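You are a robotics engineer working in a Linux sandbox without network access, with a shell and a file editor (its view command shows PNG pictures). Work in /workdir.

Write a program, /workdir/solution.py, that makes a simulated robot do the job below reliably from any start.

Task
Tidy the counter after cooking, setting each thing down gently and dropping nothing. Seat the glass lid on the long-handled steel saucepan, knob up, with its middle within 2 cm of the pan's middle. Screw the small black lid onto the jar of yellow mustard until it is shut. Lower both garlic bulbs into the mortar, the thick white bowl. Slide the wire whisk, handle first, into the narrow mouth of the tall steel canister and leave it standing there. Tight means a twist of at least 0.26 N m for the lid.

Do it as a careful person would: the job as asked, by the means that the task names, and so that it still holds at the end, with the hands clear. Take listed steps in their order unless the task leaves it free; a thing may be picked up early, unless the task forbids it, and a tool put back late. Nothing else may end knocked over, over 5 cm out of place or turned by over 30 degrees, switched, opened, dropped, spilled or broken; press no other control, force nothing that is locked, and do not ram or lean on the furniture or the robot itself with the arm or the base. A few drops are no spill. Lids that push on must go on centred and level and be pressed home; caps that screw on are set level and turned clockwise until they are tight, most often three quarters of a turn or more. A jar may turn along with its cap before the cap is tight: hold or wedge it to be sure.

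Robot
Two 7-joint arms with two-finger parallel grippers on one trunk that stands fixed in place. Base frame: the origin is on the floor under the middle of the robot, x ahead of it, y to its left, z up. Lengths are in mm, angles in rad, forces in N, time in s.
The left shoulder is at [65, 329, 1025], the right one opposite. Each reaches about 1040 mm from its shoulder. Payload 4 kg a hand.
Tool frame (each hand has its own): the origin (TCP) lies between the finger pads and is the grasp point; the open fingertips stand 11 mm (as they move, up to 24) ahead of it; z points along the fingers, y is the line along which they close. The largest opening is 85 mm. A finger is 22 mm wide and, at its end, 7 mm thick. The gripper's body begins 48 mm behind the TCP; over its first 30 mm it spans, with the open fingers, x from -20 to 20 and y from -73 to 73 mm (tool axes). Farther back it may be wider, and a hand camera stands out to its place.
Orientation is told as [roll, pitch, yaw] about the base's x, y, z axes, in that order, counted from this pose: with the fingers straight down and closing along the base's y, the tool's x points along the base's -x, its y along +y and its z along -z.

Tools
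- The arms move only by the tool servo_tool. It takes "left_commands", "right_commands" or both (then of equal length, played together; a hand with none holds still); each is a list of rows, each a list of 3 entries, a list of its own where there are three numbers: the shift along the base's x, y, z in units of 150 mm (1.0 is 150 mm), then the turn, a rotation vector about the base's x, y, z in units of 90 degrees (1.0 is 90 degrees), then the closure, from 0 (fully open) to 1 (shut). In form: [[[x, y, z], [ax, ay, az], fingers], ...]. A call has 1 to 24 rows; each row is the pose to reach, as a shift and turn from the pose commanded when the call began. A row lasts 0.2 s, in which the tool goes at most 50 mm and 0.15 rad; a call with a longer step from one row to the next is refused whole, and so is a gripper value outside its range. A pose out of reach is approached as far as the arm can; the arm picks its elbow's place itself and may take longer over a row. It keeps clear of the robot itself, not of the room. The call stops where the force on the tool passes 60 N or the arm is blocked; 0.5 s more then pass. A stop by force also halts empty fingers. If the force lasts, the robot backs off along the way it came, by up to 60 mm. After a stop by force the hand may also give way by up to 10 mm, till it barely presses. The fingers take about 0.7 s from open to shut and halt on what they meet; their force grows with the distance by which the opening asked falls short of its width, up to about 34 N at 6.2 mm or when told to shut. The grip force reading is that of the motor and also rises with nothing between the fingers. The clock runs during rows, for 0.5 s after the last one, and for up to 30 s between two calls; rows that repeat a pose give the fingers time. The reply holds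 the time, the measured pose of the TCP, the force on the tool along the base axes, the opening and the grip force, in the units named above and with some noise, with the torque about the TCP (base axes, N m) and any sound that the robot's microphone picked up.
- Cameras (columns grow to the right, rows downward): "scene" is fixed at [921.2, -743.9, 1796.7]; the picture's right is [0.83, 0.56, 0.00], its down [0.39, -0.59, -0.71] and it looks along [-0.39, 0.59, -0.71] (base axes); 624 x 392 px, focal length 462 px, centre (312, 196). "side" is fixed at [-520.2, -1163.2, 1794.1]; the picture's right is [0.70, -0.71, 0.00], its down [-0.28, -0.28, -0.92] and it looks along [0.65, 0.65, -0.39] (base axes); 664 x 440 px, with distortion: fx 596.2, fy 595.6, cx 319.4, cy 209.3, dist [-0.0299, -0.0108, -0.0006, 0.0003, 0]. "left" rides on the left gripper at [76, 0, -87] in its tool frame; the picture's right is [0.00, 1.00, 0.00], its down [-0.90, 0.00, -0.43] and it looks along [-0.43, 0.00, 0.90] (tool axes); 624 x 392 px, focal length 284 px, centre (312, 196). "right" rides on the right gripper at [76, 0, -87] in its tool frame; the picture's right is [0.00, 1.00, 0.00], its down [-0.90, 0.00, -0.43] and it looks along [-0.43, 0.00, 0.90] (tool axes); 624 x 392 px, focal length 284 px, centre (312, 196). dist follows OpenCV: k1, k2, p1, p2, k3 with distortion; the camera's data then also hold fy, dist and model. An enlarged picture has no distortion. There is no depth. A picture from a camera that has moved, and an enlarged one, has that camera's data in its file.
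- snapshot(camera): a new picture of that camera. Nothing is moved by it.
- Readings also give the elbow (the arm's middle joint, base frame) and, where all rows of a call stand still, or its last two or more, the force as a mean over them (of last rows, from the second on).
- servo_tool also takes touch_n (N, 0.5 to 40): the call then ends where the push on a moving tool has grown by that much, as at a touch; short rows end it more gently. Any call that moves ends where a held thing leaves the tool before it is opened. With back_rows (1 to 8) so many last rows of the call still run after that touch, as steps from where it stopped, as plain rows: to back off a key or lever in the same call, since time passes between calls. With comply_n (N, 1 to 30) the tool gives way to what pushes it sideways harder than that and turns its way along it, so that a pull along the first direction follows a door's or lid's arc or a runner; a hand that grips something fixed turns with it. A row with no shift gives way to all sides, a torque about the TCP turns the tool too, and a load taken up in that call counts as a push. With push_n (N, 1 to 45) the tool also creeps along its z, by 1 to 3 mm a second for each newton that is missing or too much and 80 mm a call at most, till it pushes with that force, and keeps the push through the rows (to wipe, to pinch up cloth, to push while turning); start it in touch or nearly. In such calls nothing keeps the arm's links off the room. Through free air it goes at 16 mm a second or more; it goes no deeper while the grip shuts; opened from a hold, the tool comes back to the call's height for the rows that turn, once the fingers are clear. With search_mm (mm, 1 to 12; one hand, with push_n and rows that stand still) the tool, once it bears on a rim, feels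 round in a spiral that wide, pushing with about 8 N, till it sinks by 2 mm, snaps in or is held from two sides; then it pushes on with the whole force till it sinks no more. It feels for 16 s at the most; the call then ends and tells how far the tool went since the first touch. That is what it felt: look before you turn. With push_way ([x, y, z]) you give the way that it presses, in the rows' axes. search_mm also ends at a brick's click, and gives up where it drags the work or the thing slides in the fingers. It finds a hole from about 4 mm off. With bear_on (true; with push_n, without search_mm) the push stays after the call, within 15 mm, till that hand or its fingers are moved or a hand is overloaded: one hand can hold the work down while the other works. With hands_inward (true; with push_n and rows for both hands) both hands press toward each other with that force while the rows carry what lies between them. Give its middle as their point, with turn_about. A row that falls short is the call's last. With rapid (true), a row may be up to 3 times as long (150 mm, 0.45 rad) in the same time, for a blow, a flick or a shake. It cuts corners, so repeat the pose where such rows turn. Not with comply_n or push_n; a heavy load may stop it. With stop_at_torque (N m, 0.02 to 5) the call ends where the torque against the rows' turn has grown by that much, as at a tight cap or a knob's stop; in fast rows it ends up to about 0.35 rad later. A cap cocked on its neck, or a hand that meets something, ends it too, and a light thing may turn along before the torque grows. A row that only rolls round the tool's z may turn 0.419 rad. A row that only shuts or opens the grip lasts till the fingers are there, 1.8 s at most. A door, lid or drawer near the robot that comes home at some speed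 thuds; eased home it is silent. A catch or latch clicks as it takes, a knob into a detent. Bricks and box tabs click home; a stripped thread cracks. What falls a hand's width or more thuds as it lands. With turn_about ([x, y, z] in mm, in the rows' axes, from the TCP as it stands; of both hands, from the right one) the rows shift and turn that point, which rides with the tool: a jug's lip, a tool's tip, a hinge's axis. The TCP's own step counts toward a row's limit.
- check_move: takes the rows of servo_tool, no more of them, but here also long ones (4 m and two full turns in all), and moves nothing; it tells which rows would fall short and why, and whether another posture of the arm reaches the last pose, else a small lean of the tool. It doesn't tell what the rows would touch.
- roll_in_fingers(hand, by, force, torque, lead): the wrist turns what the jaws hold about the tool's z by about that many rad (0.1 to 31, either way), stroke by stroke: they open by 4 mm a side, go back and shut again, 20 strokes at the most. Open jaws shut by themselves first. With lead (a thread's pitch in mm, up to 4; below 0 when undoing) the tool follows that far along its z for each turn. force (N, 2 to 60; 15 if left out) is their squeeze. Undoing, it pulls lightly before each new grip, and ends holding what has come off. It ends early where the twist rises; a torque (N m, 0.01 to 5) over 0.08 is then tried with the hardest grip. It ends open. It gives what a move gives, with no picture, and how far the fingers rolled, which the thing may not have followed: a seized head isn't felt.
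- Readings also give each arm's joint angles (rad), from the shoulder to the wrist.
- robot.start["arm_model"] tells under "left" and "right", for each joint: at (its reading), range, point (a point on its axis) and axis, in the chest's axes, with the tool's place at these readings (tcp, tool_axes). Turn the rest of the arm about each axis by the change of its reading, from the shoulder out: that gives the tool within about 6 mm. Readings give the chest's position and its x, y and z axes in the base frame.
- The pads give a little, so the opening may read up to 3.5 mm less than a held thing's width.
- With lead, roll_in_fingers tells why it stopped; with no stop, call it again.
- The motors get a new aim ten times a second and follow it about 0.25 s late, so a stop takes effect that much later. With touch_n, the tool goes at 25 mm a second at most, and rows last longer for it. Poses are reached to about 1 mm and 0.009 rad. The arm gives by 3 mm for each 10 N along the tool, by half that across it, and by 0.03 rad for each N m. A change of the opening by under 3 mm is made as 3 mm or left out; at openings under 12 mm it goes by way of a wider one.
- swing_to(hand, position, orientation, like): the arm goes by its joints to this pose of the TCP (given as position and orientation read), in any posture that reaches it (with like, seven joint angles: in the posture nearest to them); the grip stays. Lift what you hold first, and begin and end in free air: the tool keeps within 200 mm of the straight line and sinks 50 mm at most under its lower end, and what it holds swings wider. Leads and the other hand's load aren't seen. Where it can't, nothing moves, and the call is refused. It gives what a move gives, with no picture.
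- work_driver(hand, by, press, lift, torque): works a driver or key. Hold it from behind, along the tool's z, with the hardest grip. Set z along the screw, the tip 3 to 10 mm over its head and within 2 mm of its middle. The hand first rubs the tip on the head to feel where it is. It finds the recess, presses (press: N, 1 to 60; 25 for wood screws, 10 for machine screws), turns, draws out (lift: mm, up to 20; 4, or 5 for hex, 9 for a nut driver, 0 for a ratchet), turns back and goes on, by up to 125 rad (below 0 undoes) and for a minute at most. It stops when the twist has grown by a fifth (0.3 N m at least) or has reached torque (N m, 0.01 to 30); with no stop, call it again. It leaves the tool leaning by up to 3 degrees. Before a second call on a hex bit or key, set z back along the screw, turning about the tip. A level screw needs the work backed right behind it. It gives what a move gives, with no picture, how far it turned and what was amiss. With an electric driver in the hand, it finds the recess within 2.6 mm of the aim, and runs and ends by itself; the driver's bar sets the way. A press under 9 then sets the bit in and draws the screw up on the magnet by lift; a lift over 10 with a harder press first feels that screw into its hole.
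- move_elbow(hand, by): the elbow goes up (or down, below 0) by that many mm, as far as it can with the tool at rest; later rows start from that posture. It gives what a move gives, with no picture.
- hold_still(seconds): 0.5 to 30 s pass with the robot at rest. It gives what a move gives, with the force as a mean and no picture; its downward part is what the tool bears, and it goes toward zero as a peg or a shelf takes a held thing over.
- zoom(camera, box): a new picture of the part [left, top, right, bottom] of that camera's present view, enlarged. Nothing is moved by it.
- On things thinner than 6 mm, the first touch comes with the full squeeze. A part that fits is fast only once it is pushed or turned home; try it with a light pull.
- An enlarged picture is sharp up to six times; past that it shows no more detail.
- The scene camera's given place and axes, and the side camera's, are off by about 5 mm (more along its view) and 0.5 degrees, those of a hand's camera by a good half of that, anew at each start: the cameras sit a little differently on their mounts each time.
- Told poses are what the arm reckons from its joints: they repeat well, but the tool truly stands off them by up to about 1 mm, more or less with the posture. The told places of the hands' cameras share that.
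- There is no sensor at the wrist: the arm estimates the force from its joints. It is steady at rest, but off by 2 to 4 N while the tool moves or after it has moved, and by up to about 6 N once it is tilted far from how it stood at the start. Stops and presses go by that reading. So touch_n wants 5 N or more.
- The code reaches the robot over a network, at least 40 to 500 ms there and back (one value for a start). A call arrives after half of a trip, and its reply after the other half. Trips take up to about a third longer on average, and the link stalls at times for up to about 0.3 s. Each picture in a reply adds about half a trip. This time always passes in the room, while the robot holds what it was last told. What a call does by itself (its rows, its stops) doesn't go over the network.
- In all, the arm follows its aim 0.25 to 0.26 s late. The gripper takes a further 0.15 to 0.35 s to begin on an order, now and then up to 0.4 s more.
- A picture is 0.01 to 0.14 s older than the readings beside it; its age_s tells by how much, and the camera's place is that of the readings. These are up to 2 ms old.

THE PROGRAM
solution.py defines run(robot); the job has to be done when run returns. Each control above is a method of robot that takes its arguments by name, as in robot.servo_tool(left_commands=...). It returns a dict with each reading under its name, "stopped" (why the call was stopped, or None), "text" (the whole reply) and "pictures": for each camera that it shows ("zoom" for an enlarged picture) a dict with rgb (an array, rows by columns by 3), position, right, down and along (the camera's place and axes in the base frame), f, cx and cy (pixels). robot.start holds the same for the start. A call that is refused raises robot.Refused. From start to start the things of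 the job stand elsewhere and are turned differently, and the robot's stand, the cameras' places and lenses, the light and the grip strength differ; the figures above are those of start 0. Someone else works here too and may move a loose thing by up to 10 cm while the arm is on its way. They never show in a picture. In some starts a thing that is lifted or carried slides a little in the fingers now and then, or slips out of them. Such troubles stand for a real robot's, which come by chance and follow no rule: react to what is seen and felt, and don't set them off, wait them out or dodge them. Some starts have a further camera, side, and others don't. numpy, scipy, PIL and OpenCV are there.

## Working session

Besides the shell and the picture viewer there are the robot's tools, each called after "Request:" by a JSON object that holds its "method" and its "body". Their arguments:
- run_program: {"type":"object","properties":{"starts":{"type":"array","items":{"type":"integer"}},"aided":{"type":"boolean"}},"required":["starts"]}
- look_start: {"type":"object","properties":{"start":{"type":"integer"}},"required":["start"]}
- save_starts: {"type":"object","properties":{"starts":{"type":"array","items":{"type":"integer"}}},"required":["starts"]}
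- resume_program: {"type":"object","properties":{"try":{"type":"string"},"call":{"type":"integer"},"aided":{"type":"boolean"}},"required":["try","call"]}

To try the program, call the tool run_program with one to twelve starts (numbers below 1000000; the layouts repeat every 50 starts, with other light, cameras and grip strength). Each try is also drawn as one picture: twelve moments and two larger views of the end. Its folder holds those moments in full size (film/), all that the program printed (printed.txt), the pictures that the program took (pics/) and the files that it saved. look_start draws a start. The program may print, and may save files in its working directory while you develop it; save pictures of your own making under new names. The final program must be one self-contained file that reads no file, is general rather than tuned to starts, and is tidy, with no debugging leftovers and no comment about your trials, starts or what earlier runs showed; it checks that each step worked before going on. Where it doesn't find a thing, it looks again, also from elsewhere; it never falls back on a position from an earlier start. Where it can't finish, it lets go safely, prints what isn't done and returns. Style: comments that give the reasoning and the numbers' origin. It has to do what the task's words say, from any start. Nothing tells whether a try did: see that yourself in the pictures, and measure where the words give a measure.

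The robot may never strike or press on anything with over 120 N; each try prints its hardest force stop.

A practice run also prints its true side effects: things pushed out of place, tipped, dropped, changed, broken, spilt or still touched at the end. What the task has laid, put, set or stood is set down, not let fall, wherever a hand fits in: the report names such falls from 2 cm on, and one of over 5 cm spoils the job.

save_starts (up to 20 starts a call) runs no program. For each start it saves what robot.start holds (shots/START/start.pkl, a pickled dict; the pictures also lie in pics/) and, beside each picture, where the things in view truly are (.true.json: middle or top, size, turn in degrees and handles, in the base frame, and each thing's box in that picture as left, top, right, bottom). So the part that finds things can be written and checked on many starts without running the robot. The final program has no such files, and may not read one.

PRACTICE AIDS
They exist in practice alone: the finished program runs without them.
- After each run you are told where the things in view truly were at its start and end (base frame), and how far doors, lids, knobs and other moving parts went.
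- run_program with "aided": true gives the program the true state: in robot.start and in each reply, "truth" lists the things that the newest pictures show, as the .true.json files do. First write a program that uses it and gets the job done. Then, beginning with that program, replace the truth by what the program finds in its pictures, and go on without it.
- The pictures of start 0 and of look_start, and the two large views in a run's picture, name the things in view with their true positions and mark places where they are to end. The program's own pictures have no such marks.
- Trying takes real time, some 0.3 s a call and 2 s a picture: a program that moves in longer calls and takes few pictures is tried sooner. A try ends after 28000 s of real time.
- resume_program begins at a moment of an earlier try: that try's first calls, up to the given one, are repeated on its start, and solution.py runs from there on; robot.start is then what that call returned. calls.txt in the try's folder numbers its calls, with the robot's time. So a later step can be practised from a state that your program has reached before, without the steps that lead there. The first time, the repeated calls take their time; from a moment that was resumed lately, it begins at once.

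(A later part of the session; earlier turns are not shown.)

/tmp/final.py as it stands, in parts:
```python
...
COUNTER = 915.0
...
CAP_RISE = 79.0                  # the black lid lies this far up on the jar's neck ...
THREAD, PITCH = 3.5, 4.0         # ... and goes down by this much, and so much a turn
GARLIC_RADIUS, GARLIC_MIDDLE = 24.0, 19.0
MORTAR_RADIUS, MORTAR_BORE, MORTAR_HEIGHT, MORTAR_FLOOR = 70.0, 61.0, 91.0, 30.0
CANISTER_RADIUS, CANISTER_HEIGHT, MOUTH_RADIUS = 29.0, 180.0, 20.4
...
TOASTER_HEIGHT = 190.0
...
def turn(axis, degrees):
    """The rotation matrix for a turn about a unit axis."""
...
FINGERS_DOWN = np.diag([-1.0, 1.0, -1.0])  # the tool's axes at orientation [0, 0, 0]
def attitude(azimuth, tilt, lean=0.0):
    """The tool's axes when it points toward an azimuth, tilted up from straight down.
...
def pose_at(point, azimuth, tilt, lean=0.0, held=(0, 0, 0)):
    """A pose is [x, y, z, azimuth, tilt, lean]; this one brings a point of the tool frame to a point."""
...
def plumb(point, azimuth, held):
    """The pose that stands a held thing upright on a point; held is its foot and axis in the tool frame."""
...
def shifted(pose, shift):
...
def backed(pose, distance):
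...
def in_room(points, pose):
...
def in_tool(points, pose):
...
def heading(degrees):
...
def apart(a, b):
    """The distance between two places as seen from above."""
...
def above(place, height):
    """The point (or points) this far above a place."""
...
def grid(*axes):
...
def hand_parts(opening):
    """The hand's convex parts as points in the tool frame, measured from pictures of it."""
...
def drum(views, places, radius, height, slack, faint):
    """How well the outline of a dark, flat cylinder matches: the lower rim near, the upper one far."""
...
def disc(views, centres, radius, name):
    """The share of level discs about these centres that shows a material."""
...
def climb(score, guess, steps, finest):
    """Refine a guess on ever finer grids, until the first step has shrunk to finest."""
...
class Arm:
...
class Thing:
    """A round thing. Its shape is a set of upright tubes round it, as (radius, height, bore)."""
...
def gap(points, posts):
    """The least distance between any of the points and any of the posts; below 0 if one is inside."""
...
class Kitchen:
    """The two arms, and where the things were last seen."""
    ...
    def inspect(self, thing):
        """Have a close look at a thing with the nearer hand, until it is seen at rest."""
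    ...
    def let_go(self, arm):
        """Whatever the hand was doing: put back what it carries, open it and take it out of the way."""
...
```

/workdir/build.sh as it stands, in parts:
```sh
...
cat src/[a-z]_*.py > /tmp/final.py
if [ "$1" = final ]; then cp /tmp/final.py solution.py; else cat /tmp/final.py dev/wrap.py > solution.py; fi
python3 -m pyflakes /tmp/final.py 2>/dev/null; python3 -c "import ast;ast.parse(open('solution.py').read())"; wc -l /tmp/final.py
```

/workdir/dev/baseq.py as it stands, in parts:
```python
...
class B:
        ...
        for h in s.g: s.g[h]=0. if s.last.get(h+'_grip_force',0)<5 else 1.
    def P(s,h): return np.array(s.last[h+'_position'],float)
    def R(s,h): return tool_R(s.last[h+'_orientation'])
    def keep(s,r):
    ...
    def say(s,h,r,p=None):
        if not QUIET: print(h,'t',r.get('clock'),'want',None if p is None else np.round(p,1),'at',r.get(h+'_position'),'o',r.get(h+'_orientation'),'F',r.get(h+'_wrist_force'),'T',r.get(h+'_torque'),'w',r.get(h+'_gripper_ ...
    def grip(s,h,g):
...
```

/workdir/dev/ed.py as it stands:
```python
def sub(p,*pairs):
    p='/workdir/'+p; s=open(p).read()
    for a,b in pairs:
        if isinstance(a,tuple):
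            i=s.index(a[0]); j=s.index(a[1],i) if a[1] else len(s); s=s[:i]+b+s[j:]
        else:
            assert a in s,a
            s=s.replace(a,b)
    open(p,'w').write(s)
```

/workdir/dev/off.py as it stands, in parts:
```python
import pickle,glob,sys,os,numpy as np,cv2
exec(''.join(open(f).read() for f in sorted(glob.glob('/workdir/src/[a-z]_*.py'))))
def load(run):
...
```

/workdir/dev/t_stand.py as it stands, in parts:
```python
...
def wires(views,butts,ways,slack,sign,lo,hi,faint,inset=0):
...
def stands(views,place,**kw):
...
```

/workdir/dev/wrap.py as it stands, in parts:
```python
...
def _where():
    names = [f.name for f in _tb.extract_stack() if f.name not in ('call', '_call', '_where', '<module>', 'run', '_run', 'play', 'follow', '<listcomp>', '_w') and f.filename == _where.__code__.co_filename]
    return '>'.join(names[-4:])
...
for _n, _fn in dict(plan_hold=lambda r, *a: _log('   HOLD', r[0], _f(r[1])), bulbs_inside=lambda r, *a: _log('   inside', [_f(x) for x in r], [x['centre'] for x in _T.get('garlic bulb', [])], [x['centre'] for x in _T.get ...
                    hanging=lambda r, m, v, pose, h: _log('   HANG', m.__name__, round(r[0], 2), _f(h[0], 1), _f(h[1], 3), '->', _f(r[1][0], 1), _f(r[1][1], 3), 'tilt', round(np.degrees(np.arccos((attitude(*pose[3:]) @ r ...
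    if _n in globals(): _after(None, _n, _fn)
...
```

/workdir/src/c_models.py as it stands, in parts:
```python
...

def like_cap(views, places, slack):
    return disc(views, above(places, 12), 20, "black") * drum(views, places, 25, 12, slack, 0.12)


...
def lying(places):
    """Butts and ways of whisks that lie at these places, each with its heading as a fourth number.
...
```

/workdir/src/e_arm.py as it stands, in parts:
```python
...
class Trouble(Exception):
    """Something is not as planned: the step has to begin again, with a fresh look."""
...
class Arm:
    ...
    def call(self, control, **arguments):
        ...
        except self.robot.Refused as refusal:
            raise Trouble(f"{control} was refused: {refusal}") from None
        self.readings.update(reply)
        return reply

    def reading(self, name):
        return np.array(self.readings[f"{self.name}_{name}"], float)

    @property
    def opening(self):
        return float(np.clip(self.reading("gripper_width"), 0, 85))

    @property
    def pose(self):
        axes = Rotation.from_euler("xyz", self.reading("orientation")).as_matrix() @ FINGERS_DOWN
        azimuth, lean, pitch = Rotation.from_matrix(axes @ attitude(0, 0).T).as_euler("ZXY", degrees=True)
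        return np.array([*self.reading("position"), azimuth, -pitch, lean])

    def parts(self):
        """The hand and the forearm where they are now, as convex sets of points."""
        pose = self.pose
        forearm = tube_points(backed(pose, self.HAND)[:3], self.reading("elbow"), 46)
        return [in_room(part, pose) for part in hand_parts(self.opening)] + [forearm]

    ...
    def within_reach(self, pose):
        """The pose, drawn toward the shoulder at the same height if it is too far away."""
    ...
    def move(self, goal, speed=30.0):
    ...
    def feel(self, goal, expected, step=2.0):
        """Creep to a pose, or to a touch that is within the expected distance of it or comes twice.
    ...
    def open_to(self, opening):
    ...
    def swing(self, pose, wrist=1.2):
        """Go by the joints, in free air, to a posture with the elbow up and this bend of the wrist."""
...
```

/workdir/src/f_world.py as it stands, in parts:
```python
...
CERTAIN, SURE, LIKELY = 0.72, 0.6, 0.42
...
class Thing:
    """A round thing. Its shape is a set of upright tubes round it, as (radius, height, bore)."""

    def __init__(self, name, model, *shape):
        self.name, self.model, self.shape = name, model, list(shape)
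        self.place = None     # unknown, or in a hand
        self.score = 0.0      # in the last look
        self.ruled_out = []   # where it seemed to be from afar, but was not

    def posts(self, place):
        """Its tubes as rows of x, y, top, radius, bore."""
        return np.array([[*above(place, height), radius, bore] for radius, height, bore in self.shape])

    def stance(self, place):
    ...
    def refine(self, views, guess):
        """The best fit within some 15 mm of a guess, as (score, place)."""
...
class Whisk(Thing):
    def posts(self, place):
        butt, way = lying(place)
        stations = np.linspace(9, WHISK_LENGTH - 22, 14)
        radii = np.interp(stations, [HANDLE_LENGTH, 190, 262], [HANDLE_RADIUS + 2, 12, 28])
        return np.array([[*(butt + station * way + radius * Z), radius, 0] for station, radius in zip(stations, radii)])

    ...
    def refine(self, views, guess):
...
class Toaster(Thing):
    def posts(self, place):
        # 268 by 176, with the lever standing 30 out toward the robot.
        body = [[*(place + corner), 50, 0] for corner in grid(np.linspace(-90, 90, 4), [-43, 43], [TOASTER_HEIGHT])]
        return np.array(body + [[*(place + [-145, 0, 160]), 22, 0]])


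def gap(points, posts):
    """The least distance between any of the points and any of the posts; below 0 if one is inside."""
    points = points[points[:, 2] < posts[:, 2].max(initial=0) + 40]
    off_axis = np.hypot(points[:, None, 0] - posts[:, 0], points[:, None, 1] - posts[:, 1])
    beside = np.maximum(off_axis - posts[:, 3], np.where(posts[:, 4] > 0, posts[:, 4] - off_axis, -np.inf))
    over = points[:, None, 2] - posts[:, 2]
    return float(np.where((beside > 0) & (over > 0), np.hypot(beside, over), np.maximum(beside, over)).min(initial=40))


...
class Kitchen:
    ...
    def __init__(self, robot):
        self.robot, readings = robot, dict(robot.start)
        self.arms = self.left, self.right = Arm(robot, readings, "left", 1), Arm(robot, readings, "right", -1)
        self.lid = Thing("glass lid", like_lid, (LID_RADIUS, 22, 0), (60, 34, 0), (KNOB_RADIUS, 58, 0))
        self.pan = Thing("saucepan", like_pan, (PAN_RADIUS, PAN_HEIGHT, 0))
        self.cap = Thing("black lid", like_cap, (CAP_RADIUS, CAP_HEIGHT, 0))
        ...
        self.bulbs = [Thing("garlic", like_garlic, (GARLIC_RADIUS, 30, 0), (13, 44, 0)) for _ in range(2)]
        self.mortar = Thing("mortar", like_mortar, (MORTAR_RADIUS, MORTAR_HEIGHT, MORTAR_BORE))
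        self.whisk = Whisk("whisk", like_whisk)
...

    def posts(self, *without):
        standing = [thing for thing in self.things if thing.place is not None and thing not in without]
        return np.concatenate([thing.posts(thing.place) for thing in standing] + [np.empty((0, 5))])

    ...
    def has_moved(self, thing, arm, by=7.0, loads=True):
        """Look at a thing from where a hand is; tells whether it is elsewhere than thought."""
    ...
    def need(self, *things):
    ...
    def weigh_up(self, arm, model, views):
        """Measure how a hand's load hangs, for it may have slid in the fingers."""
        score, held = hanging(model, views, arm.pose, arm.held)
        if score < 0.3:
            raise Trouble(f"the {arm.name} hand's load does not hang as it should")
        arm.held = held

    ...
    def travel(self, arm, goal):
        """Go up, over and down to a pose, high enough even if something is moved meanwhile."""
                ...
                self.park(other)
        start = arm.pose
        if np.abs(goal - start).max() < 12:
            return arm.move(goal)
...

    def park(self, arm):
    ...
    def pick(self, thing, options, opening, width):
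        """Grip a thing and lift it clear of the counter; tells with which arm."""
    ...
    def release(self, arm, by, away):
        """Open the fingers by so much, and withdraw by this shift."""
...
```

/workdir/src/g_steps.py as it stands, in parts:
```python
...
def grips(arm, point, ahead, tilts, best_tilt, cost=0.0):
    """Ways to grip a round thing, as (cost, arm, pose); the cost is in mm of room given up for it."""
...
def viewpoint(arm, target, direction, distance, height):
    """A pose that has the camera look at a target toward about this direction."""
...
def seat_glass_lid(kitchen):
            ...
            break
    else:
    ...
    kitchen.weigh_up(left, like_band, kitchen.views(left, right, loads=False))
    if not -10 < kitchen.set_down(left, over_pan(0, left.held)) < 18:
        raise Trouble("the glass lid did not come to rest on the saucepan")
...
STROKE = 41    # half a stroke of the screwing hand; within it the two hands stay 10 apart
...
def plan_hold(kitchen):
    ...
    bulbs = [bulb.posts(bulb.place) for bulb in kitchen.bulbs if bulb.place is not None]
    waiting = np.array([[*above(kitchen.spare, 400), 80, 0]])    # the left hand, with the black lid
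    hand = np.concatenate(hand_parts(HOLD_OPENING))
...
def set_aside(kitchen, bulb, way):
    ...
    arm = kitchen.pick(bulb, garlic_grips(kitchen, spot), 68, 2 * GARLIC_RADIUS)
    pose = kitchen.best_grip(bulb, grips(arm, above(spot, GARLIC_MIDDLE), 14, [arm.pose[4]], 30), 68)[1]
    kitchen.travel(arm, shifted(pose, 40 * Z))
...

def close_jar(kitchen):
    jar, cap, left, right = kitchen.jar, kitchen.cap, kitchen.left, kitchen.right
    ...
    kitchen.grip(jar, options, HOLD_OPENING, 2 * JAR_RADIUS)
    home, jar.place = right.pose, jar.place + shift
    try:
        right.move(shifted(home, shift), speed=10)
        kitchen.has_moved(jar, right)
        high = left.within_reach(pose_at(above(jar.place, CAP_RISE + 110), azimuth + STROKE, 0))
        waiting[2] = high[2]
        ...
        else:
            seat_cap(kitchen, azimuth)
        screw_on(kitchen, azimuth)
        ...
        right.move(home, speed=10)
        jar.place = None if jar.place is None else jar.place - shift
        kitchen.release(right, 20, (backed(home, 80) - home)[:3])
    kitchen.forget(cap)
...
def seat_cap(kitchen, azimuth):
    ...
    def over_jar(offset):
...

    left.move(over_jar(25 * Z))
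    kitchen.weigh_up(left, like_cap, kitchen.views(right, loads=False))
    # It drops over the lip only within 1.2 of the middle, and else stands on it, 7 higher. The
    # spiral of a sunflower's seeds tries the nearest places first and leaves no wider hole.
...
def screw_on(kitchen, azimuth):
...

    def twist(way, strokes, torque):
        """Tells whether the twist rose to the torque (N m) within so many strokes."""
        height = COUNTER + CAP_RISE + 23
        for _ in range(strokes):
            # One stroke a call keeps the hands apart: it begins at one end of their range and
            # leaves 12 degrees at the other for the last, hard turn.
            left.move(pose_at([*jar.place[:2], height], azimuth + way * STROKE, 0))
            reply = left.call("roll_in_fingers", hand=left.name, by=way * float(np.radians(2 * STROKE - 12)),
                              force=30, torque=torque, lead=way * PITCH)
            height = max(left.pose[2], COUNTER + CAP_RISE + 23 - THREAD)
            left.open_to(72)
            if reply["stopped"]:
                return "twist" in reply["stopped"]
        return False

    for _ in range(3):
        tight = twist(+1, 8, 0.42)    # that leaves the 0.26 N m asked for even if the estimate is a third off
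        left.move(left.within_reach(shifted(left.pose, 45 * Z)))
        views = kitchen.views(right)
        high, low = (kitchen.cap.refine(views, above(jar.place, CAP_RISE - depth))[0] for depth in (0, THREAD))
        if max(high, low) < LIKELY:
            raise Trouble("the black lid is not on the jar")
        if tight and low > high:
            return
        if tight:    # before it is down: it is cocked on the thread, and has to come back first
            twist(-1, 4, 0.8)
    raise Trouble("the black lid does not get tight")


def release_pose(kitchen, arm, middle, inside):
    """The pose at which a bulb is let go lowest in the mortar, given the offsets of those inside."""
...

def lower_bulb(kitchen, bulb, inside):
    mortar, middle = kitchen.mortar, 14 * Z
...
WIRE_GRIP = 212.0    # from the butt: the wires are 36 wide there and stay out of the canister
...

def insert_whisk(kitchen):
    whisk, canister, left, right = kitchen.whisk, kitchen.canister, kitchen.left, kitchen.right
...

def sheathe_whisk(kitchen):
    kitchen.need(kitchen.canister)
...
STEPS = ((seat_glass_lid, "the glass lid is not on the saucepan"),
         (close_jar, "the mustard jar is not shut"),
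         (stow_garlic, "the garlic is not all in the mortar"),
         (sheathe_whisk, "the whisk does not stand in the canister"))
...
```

```bash
cd /workdir && cat dev/lay.py | head -40; cat > /tmp/e.py <<'E'
exec(open('dev/ed.py').read())
sub('src/c_models.py',("""def like_cap(views, places, slack):
    return disc(views, above(places, 12), 20, "black") * drum(views, places, 25, 12, slack, 0.12)
""","""def like_cap_outline(views, places, slack):
    # Seen from low down, the black lid's top mirrors the room, and only its outline tells.
    return drum(views, places, 25, 12, slack, 0.12)


def like_cap(views, places, slack):
    return disc(views, above(places, 12), 20, "black") * like_cap_outline(views, places, slack)
"""))
sub('src/e_arm.py',("""    def parts(self):""","""    @property
    def wound_up(self):
        \"\"\"While the upper arm is about plumb, the first joint can drift, and then runs into its limit.\"\"\"
        first, second, *_, wrist, _ = self.reading("joint angles")
        return wrist > 0 and abs(first) > (0.7 if second < 0.2 else 2.2)

    def parts(self):"""))
sub('src/f_world.py',
("Its shape is a set of upright tubes round it, as (radius, height, bore).","Its shape is a stack of upright tubes, as (radius, height of the top, bore)."),
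('''        """Its tubes as rows of x, y, top, radius, bore."""
        return np.array([[*above(place, height), radius, bore] for radius, height, bore in self.shape])
''','''        """Its tubes as rows of x, y, top, radius, bore, bottom."""
        bottoms = [0] + [height for _, height, _ in self.shape]
        return np.array([[*above(place, height), radius, bore, place[2] + bottom]
                         for (radius, height, bore), bottom in zip(self.shape, bottoms)])
'''),
("""radius * Z), radius, 0] for station, radius in zip(stations, radii)])""","""radius * Z), radius, 0, COUNTER]
                         for station, radius in zip(stations, radii)])"""),
("""        body = [[*(place + corner), 50, 0] for corner in grid(np.linspace(-90, 90, 4), [-43, 43], [TOASTER_HEIGHT])]
        return np.array(body + [[*(place + [-145, 0, 160]), 22, 0]])""","""        corners = grid(np.linspace(-90, 90, 4), [-43, 43], [TOASTER_HEIGHT])
        body = [[*(place + corner), 50, 0, COUNTER] for corner in corners]
        return np.array(body + [[*(place + [-145, 0, 160]), 22, 0, COUNTER]])"""),
("    over = points[:, None, 2] - posts[:, 2]\n","    over = np.maximum(points[:, None, 2] - posts[:, 2], posts[:, 5] - points[:, None, 2])\n"),
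("""like_mortar, (MORTAR_RADIUS, MORTAR_HEIGHT, MORTAR_BORE))""","""like_mortar, (57, 22, 0), (65, 50, 55), (MORTAR_RADIUS, MORTAR_HEIGHT, MORTAR_BORE))"""),
("np.empty((0, 5))","np.empty((0, 6))"),
("        if score < 0.3:\n","        if score < 0.25:\n"),
("""        start = arm.pose
        if np.abs(goal - start).max() < 12:""","""        if arm.wound_up and not arm.engaged and goal is not arm.home:
            self.park(arm)
            arm.swing(arm.home)
        start = arm.pose
        if np.abs(goal - start).max() < 12:"""))
sub('src/g_steps.py',
("400), 80, 0]])","400), 80, 0, COUNTER]])"),
("grips(arm, above(spot, GARLIC_MIDDLE), 14, [arm.pose[4]], 30), 68)[1]","grips(arm, above(spot, GARLIC_MIDDLE), 14, range(0, 56, 5), arm.pose[4]), 68)[1]"),
("""    home, jar.place = right.pose, jar.place + shift
    try:
        right.move(shifted(home, shift), speed=10)
        kitchen.has_moved(jar, right)
""","""    home = right.pose
    gripped = in_room(in_tool(planned, home) * [1, 0, 1], home)    # the fingers have centred it
    try:
        right.move(shifted(home, shift), speed=10)
        # From so low down, an error in height would pass for one in distance, so both are fitted.
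        # That and the earlier look from above are each good to about 1.
        views, expected = kitchen.views(right), gripped + (right.pose - home)[:3]
        seen, _ = climb(lambda tried, slack: jar.model(views, tried, slack), expected, [2, 2, 2], 0.25)
        jar.place = np.array([*(seen + expected)[:2] / 2, COUNTER])
"""),
("        jar.place = None if jar.place is None else jar.place - shift\n","        jar.place = np.array([*gripped[:2], COUNTER])\n"),
("""    left.move(over_jar(25 * Z))
    kitchen.weigh_up(left, like_cap, kitchen.views(right, loads=False))
""","""    for height in (24, 17):    # the second look has it in the best part of the picture
        left.move(over_jar(height * Z))
        kitchen.weigh_up(left, like_cap_outline, kitchen.views(right, loads=False))
"""),
(("    def twist(way, strokes","def release_pose"),'''    def twist(way, strokes, torque):
        """Tells after how many rad the twist rose to the torque (N m), or None if it did not."""
        height, rolled = COUNTER + CAP_RISE + 23, 0.0
        for _ in range(strokes):
            # One stroke a call keeps the hands apart: it begins at one end of their range and
            # leaves 12 degrees at the other for the last, hard turn.
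            left.move(pose_at([*jar.place[:2], height], azimuth + way * STROKE, 0))
            reply = left.call("roll_in_fingers", hand=left.name, by=way * float(np.radians(2 * STROKE - 12)),
                              force=30, torque=torque, lead=way * PITCH)
            height, rolled = max(left.pose[2], COUNTER + CAP_RISE + 23 - THREAD), rolled + reply["fingers rolled"]
            left.open_to(72)
            if reply["stopped"]:
                return rolled if "twist" in reply["stopped"] else None
        return None

    for _ in range(3):
        rolled = twist(+1, 8, 0.42)    # that leaves the 0.26 N m asked for even if the estimate is a third off
        left.move(left.within_reach(shifted(left.pose, 45 * Z)))
        if kitchen.cap.refine(kitchen.views(right), above(jar.place, CAP_RISE - THREAD))[0] < LIKELY:
            raise Trouble("the black lid is not on the jar")
        if rolled is not None:
            if rolled > 3.0:    # the thread is 4.4 rad long
                return
            twist(-1, 4, 0.8)    # tight too early: it may be cocked, so it starts afresh
    raise Trouble("the black lid does not get tight")


'''),
(("def insert_whisk","def sheathe_whisk"),'''def whisk_grips(arm, place):
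    """Ways to grip the lying whisk by its wires, from the side of its handle.

    The hand may lean or stand a little aside, away from a neighbour.
    """
    butt, way = lying(place)
    point = np.array([*(butt + WIRE_GRIP * way)[:2], COUNTER + 21])
    return [(0.12 * abs(tilt - 10) + 0.3 * abs(lean) + 0.7 * abs(aside), arm,
             pose_at(point + aside * heading(place[3] + 90), place[3], tilt, lean, held=10 * Z))
            for tilt, lean, aside in grid(range(-30, 46, 5), range(-24, 25, 8), [-7, 0, 7])]


def insert_whisk(kitchen):
    canister, left, right = kitchen.canister, kitchen.left, kitchen.right

    def upright(height):
        """The pose that has the whisk plumb, with its butt this high over the canister's foot."""
        # The canister is too near the shoulder to be faced squarely: the hand comes from its right.
        poses = [plumb(above(canister.place, height), azimuth, right.held) for azimuth in range(20, 76, 5)]
        return next((pose for pose in poses if apart(backed(pose, right.HAND), right.shoulder) > 400), poses[-1])

    def goes_in():
        """Tries the last 50 to the mouth and the way down; comes back if anything is amiss."""
        hover = upright(CANISTER_HEIGHT + 20)
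        right.move(hover)
        with contextlib.suppress(Trouble):
            if not (right.feel(shifted(hover, -50 * Z), 0, step=3) or kitchen.has_moved(canister, left, loads=False)):
                right.move(shifted(hover, (10 - CANISTER_HEIGHT) * Z), speed=12)
                if right.feel(shifted(hover, (-35 - CANISTER_HEIGHT) * Z), 30) < 35:
                    return True
        right.move(hover, speed=12)    # straight up, or the canister would come along
        return False

    kitchen.pick(kitchen.whisk, lambda place: whisk_grips(right, place), 62, 36)
    for attempt in range(6):
        kitchen.need(canister)
        left.engaged, hover, views = False, upright(CANISTER_HEIGHT + 30), []
        kitchen.travel(right, hover)
        # Its own camera sees only the wires. The other one sees the handle, from three sides,
        # since from one of them it may be lost against the toaster's steel.
        for direction in np.array([-34, -58, -82]) + 6 * (attempt % 3 - 1) * (attempt > 0):
            kitchen.travel(left, viewpoint(left, canister.place, direction, 240, 450))
            views += kitchen.views(left, loads=False)
        left.engaged = True
        kitchen.weigh_up(right, like_handle, views)
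        if (not kitchen.has_moved(canister, left, loads=False)
                and np.linalg.norm((upright(CANISTER_HEIGHT + 30) - hover)[:3]) < 40 and goes_in()):
            break
    else:
        raise Trouble("the whisk does not go into the canister")
    kitchen.release(right, 85, (backed(right.pose, 80) - right.pose)[:3])
    left.engaged, right.engaged = False, True


'''))
sub('dev/wrap.py',("'like_cap'","'like_cap_outline'"))
E
python3 /tmp/e.py; grep -h "insert_whisk>move" runs/018*/log.txt runs/022*/log.txt | awk 'NR%2==0' | cut -c1-140 | head -20
```

```text
import json,glob,pickle,numpy as np
def layout(s):
    th={}
    for f in sorted(glob.glob(f'/workdir/shots/{s}/pics/*.true.json')):
        for t in json.load(open(f))['things']:
            th[(t['name'],tuple(t['centre']))]=t
    o={}
    for k,t in th.items(): o.setdefault(k[0],[]).append(np.array(t['centre']))
    return o
if __name__=='__main__':
    import cv2
    S=0.42; W,H=int(1000*S),int(640*S); im=np.full((H*5,W*4,3),255,np.uint8)
    for s in range(20):
        o=layout(s); t=np.full((H,W,3),255,np.uint8)
        P=lambda p:(int((500-p[1])*S),int((1060-p[0])*S))
        lid=o['saucepan lid'][0]; sh=lid[:2]-[590,260]
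        cv2.line(t,P([490+sh[0],500]),P([490+sh[0],-500]),(0,0,0),1)
        cv2.rectangle(t,P(np.array([728,-272])+sh),P(np.array([996,-448])+sh),(128,128,128),1)
        for n,r,c in (('saucepan lid',90,(200,200,0)),('mortar',70,(120,120,120)),('mustard jar',30,(0,180,220)),('lid',25,(0,0,0)),('garlic bulb',24,(0,0,255)),('steel canister',29,(255,0,0))):
            for p in o.get(n,[]): cv2.circle(t,P(p),int(r*S),c,2)
        cv2.circle(t,P(o['saucepan'][0]-[0,83,0]),int(89*S),(80,80,80),2)
        w=o['whisk'][0]; cv2.line(t,P(w-[147,7,0]),P(w+[147,7,0]),(0,128,0),4); cv2.circle(t,P(w+[115,5,0]),int(27*S),(0,128,0),1)
        cv2.putText(t,str(s),(5,15),0,0.5,(0,0,0)); cv2.rectangle(t,(0,0),(W-1,H-1),(0,0,0),1)
        im[s//4*H:s//4*H+H,s%4*W:s%4*W+W]=t
    cv2.imwrite('/tmp/lay.png',im)
190 t388 R servo sheathe_whisk>insert_whisk>move [523.4 -408.9 1144.7 60.0 126.3 3.1] w39.2 F[5 4 -8] q[-1.4 2.0 -1.8 1.8 -0.2 0.7 1.7]   ('
289 t594 R servo sheathe_whisk>insert_whisk>move [562.7 -388.8 1154.5 54.8 101.0 0.5] w37.2 F[-2 -1 -1] q[-1.5 1.4 -1.6 1.8 -0.5 0.6 1.8]   
233 t520 R servo sheathe_whisk>insert_whisk>move [602.3 -304.9 1160.8 59.8 106.1 3.5] w38.3 F[4 -1 4] q[-1.2 1.6 -1.7 1.8 -0.5 0.5 1.8]   ('
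212 t447 R servo sheathe_whisk>insert_whisk>move [554.2 -224.9 1158.9 75.0 96.6 3.0] w38.1 F[1 -2 1] q[-1.0 0.9 -0.9 1.8 -1.2 1.2 2.3]   ('[
225 t463 R servo sheathe_whisk>insert_whisk>move [657.3 -461.8 1155.5 29.7 106.1 0.1] w38.0 F[1 -3 1] q[-1.4 1.7 -1.8 1.9 -0.3 0.1 1.9]   ('
201 t418 R servo sheathe_whisk>insert_whisk>move [650.9 -292.9 1152.4 50.2 110.2 0.5] w35.6 F[-0 -0 1] q[-1.1 1.8 -1.9 1.8 0.1 0.2 1.5]   ('
190 t425 R servo sheathe_whisk>insert_whisk>move [512.7 -327.0 1153.3 70.3 94.7 0.6] w34.0 F[-1 2 1] q[-1.1 0.7 -0.7 1.8 -1.2 1.5 2.3]   ('[
271 t601 R servo sheathe_whisk>insert_whisk>move [606.6 -404.0 1151.0 45.2 101.6 -0.2] w38.4 F[1 -0 1] q[-1.4 1.1 -1.2 1.8 -1.2 0.8 2.5]   (
199 t420 R servo sheathe_whisk>insert_whisk>move [657.7 -371.4 1154.6 45.0 101.4 0.5] w36.8 F[-1 0 3] q[-1.3 1.4 -1.6 1.8 -0.8 0.4 2.2]   ('
345 t748 R servo sheathe_whisk>insert_whisk>move [479.2 -348.9 1149.2 70.1 95.8 -1.6] w33.6 F[5 6 -2] q[-1.1 0.7 -0.5 1.8 -1.2 1.7 2.4]   ('
964 t2908 R servo sheathe_whisk>insert_whisk>move [556.7 -410.5 1151.1 49.9 101.5 0.0] w37.2 F[3 1 -2] q[-1.2 0.8 -0.7 1.9 -1.4 1.4 2.5]   (
204 t460 R servo sheathe_whisk>insert_whisk>move [570.7 -291.6 1150.9 65.0 100.7 1.9] w36.7 F[2 1 1] q[-1.2 1.1 -1.2 1.8 -1.1 1.0 2.3]   ('[
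216 t490 R servo sheathe_whisk>insert_whisk>move [524.7 -218.0 1323.2 74.9 95.6 -1.0] w35.2 F[-2 3 -4] q[-1.0 0.5 -0.8 1.6 -1.4 1.5 2.0]   (
279 t633 R servo sheathe_whisk>insert_whisk>move [521.7 -219.4 1324.7 74.6 98.4 0.8] w38.0 F[-0 3 -4] q[-1.2 0.9 -1.6 1.7 -0.8 0.9 1.7]   ('
340 t775 R servo sheathe_whisk>insert_whisk>move [522.8 -223.9 1152.3 74.8 94.2 0.1] w36.1 F[-2 5 -3] q[-1.2 1.2 -1.4 1.9 -0.7 0.8 2.0]   ('
227 t500 R servo sheathe_whisk>insert_whisk>move [661.1 -377.6 1157.3 40.0 110.8 -0.6] w37.6 F[-2 2 -2] q[-1.2 1.8 -1.9 1.8 0.1 0.1 1.6]   (
421 t862 R servo sheathe_whisk>insert_whisk>move [573.0 -388.3 1155.3 55.1 96.5 -0.7] w38.4 F[1 1 1] q[-1.4 1.0 -1.1 1.8 -1.0 1.0 2.2]   ('[
```

```bash
cd /workdir && cat > /tmp/e.py <<'E'
exec(open('dev/ed.py').read())
sub('src/g_steps.py',
(("def whisk_grips","    def goes_in"),'''def over_canister(kitchen, height, held):
    """The pose that has the whisk plumb, with its butt this high over the canister's foot."""
    place, arm = kitchen.canister.place, kitchen.right
    for azimuth in range(20, 80, 5):    # it is too near the shoulder to be faced squarely
        pose = plumb(place, azimuth, held)
        if np.linalg.norm(backed(pose, arm.HAND)[:3] - arm.shoulder) > 440:
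            break
    return shifted(pose, height * Z)


def whisk_grips(kitchen, place):
    """Ways to grip the lying whisk by its wires, from the side of its handle."""
    butt, way = lying(place)
    point, hand = np.array([*(butt + WIRE_GRIP * way)[:2], COUNTER + 21]), np.concatenate(hand_parts(36))

    def clears_counter(tilt):
        # The more it is tilted now, the lower the wrist hangs when the whisk stands. A sponge is 32 high.
        pose = pose_at(point, place[3], tilt, held=10 * Z)
        points = in_room(hand, over_canister(kitchen, 0, (in_tool(butt, pose), way @ attitude(*pose[3:]))))
        return ((points[:, 2] > COUNTER + 45) | (points[:, 0] < kitchen.edge - 30)).all()

    # The hand may also lean or stand a little aside, away from a neighbour.
    return [(0.12 * abs(tilt - 10) + 0.3 * abs(lean) + 0.7 * abs(aside), kitchen.right,
             pose_at(point + aside * heading(place[3] + 90), place[3], tilt, lean, held=10 * Z))
            for tilt in range(-30, 41, 5) if clears_counter(tilt) for lean in range(-24, 25, 8) for aside in (-7, 0, 7)]


def insert_whisk(kitchen):
    canister, left, right = kitchen.canister, kitchen.left, kitchen.right

'''),
("hover = upright(CANISTER_HEIGHT + 20)","hover = over_canister(kitchen, CANISTER_HEIGHT + 20, right.held)"),
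("whisk_grips(right, place)","whisk_grips(kitchen, place)"),
("""        left.engaged, hover, views = False, upright(CANISTER_HEIGHT + 30), []
        kitchen.travel(right, hover)
""","""        left.engaged, views = False, []
        kitchen.travel(right, over_canister(kitchen, CANISTER_HEIGHT + 30, right.held))
"""),
("""        if (not kitchen.has_moved(canister, left, loads=False)
                and np.linalg.norm((upright(CANISTER_HEIGHT + 30) - hover)[:3]) < 40 and goes_in()):
""","""        off = apart(in_room(right.held[0], right.pose), canister.place)    # a long way is measured anew
        if not kitchen.has_moved(canister, left, loads=False) and off < 25 and goes_in():
"""))
E
python3 /tmp/e.py; cat > dev/mock.py <<'E'
import sys,glob,traceback,io,contextlib as _c
exec(''.join(open(f).read() for f in sorted(glob.glob('/workdir/src/[a-z]_*.py'))))
from scipy.spatial import cKDTree
class Bot:
    class Refused(Exception): pass
    def __init__(s):
        s.start={}
        for n,y in (('left',335),('right',-335)):
            s.start.update({n+'_position':[374,y,1129],n+'_orientation':[0,0,0],n+'_gripper_width':85,n+'_joint angles':[0,0,0,1.5,0,1.2,0],n+'_elbow':[100,y,1400]})
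def put(arm,pose):
    arm.readings[arm.name+'_position']=list(pose[:3]); arm.readings[arm.name+'_orientation']=list(Rotation.from_matrix(attitude(*pose[3:])@FINGERS_DOWN).as_euler('xyz'))
S={}
def note(k,v,w):
    if v<S['min'].get(k,(1e9,))[0]: S['min'][k]=(round(float(v),1),w)
def where(): return '>'.join([f.name for f in traceback.extract_stack() if f.name not in ('where','play','follow','move','<module>','run','feel','trial','_w')][-3:])
def play(self,poses,**g):
    K=S['K']; w=where(); prev=self.pose; hand=np.concatenate(hand_parts(self.opening))[::2]
    other=[a for a in K.arms if a is not self][0]; tree=cKDTree(np.concatenate([in_room(p,other.pose) for p in hand_parts(other.opening)]))
    posts=K.posts(*[t for t in K.things if t is S.get('target') or (t is K.jar and 'close_jar' in ' '.join(f.name for f in traceback.extract_stack()) and K.right.engaged and K.right.opening<70)])
    for p in poses:
        assert np.linalg.norm((p-prev)[:3])<50 and Rotation.from_matrix(attitude(*p[3:])@attitude(*prev[3:]).T).magnitude()<0.15,('step',w,p,prev)
        d=np.linalg.norm(backed(p,self.HAND)[:3]-self.shoulder); note('reach',735-d,w); note('near',d-250,w)
        pts=in_room(hand,p); note('gap',gap(pts,posts),w); o=pts[pts[:,0]>K.edge-5]
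        if len(o): note('counter',o[:,2].min()-COUNTER,w)
        note('cabinet',np.maximum(K.edge+335-pts[:,0],1400-pts[:,2]).min(),w)
        note('hands',tree.query(pts[::2])[0].min(),w); prev=p
    put(self,poses[-1]); self.readings[self.name+'_gripper_width']=S['width'][self.name] if self.closure==1 else 85*(1-self.closure)
Arm.play=play
def feel(self,goal,expected,step=2.0):
    w=where()
    if 'grip' not in w: goal=shifted(goal,(12 if 'set_down' in w else 8 if 'seat_cap' in w else 4 if 'lower_bulb' in w else 0)*Z)
    self.move(goal); return 12. if 'set_down' in w else 0.
Arm.feel=feel
def swing(self,pose,wrist=1.2): put(self,pose); self.readings[self.name+'_joint angles']=[0,0,0,1.5,0,wrist,0]
Arm.swing=swing
def call(self,control,**k):
    if control=='roll_in_fingers':
        S['roll']+=1.2; return {'fingers rolled':1.2,'stopped':'twist' if S['roll']>4 else None}
    return {}
Arm.call=call
Kitchen.views=lambda self,*a,**k:[]
Kitchen.has_moved=lambda self,thing,arm,**k:False
Kitchen.weigh_up=lambda *a:None
Thing.refine=lambda self,v,g:(1.0,g)
climb=lambda s,g,*a:(np.array(g),1.0)
g0=Kitchen.grip
def _w(self,thing,options,opening,width):
    S['width']={a.name:width if a.closure<1 else S['width'][a.name] for a in self.arms}; S['target']=thing
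    try: return g0(self,thing,options,opening,width)
    finally: S['target']=None
Kitchen.grip=_w
def bulbs_inside(K): K.inspect(K.mortar); return list(S['inside'])
r0=release_pose
def release_pose(K,arm,middle,inside):
    p=r0(K,arm,middle,inside); S['last']=in_room(middle,p)-above(K.mortar.place,49); return p
l0=lower_bulb
def lower_bulb(K,b,inside): l0(K,b,inside); S['inside'].append(S['last']*[1,1,0]); note('fall',-S['last'][2],'')
def whisk_stands(K): K.travel(K.left,viewpoint(K.left,K.canister.place,-60,240,450)); return True
def trial(seed):
    rng=np.random.default_rng(seed); K=Kitchen(Bot()); S.update(K=K,min={},inside=[],roll=0,width=dict(left=0,right=0))
    sh=np.array([rng.choice([-50,0,50]),rng.choice([0,50,100]),COUNTER]); K.edge=490+sh[0]
    for t,p in ((K.lid,[590,260]),(K.pan,[770,170]),(K.cap,[550,60]),(K.toaster,[865,-360])): t.place=sh+[*p,0]
    K.whisk.place=np.array([*(sh+[700,-173,0]),1.5]); K.spare=K.lid.place
    def free(t,p,g):
        own,o=t.posts(p),K.posts(t); return (np.hypot(own[:,None,0]-o[:,0],own[:,None,1]-o[:,1])-own[:,None,3]-o[:,3]).min()>g and p[0]>K.edge+own[0,3]+5
    for t,lo,hi in ((K.mortar,[760,-70],[885,-10]),(K.jar,[540,-110],[750,95]),(K.canister,[520,-480],[670,-260]),(K.bulbs[0],[520,-290],[720,125]),(K.bulbs[1],[520,-120],[720,60])):
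        while True:
            p=sh+[*rng.uniform(lo,hi),0]
            if free(t,p,15): t.place=p; break
    moved=''
    if seed%2:
        t=[K.mortar,K.jar,K.canister,K.bulbs[0],K.whisk,K.cap,K.lid,K.pan][rng.integers(8)]
        for _ in range(50):
            p=t.place.copy(); p[:3]+=rng.uniform(50,100)*heading(rng.uniform(0,360))
            if free(t,p,8): t.place=p; moved=t.name; break
        K.spare=K.lid.place
    lay=' '.join(f'{t.name[:3]}{t.place[:2].round().astype(int).tolist()}' for t in K.things[1:])
    for a in K.arms: a.swing(a.home)
    out=[]
    for step,_ in STEPS:
        try: step(K)
        except Trouble as e:
            out.append(f"{step.__name__}: {e} {[f.name for f in traceback.extract_tb(e.__traceback__)][2:5]}")
            for a in K.arms: K.let_go(a)
    for a in K.arms: K.let_go(a)
    lim=dict(reach=3,near=30,gap=1,counter=0.5,cabinet=20,hands=6,fall=-35)
    out+=[f'{k} {v}' for k,v in S['min'].items() if v[0]<lim[k]]
    if out: print(seed,moved,lay,'\n     ','\n      '.join(out),flush=True)
if __name__=='__main__':
    for seed in (range(int(sys.argv[1]),int(sys.argv[2])) if len(sys.argv)==3 else map(int,sys.argv[1].split(','))): trial(seed)
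E
export OMP_NUM_THREADS=1 OPENBLAS_NUM_THREADS=1; time (python3 dev/mock.py 0 6 > /tmp/m0.txt 2>&1 & python3 dev/mock.py 6 12 > /tmp/m1.txt 2>&1; wait); cat /tmp/m0.txt /tmp/m1.txt | cut -c1-220
```

```text
0  gla[640, 310] sau[820, 220] can[589, -282] bla[600, 110] jar[679, -54] mor[812, 29] whi[750, -123] gar[699, 15] gar[632, 17] 
      reach (2.5, 'lower_bulb>lower_bulb>release')
      gap (-0.2, 'sheathe_whisk>insert_whisk>goes_in')
2  gla[640, 260] sau[820, 170] can[578, -420] bla[600, 60] jar[743, -71] mor[847, -21] whi[750, -173] gar[600, -110] gar[697, 54] 
      gap (-0.2, 'sheathe_whisk>insert_whisk>goes_in')
3 glass lid gla[657, 344] sau[820, 170] can[635, -375] bla[600, 60] jar[712, -91] mor[840, -22] whi[750, -173] gar[593, -128] gar[687, 13] 
      gap (-0.2, 'sheathe_whisk>insert_whisk>goes_in')
4  gla[640, 360] sau[820, 270] can[642, -285] bla[600, 160] jar[704, 175] mor[874, 89] whi[750, -73] gar[644, 212] gar[756, 12] 
      gap (-1.8, 'insert_whisk>release>open_to')
5 glass lid gla[647, 435] sau[820, 270] can[628, -290] bla[600, 160] jar[650, 1] mor[911, 61] whi[750, -73] gar[579, -170] gar[770, 97] 
      reach (-2.7, 'lower_bulb>lower_bulb>release')
      gap (-1.8, 'insert_whisk>release>open_to')
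6  gla[590, 310] sau[770, 220] can[615, -282] bla[550, 110] jar[619, 142] mor[803, 2] whi[700, -123] gar[586, 42] gar[545, -61] 
      reach (2.8, 'lower_bulb>lower_bulb>release')
      gap (-2.0, 'sheathe_whisk>insert_whisk>goes_in')
7 glass lid gla[641, 385] sau[820, 220] can[701, -429] bla[600, 110] jar[637, 2] mor[922, 27] whi[750, -123] gar[734, 91] gar[768, -31] 
      reach (-5.1, 'lower_bulb>lower_bulb>release')
      gap (-0.2, 'sheathe_whisk>insert_whisk>goes_in')
8  gla[640, 260] sau[820, 170] can[626, -456] bla[600, 60] jar[672, -20] mor[933, -51] whi[750, -173] gar[699, 88] gar[600, -53] 
      reach (0.7, 'lower_bulb>lower_bulb>release')
      gap (-0.2, 'sheathe_whisk>insert_whisk>goes_in')
9 jar gla[590, 360] sau[770, 270] can[657, -191] bla[550, 160] jar[685, 74] mor[796, 66] whi[700, -73] gar[607, 11] gar[533, -19] 
      gap (-1.8, 'insert_whisk>release>open_to')
10  gla[640, 360] sau[820, 270] can[683, -198] bla[600, 160] jar[661, 108] mor[836, 80] whi[750, -73] gar[757, -130] gar[719, 5] 
      reach (1.4, 'lower_bulb>lower_bulb>release')
      gap (-1.8, 'insert_whisk>release>open_to')
11 jar gla[540, 260] sau[720, 170] can[609, -465] bla[500, 60] jar[484, -7] mor[772, -34] whi[650, -173] gar[572, -15] gar[580, 57] 
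      reach (0.3, 'lower_bulb>lower_bulb>release')
      near (13.5, 'close_jar>grip>travel')
real	0m45.340s
user	1m15.224s
sys	0m9.808s
```

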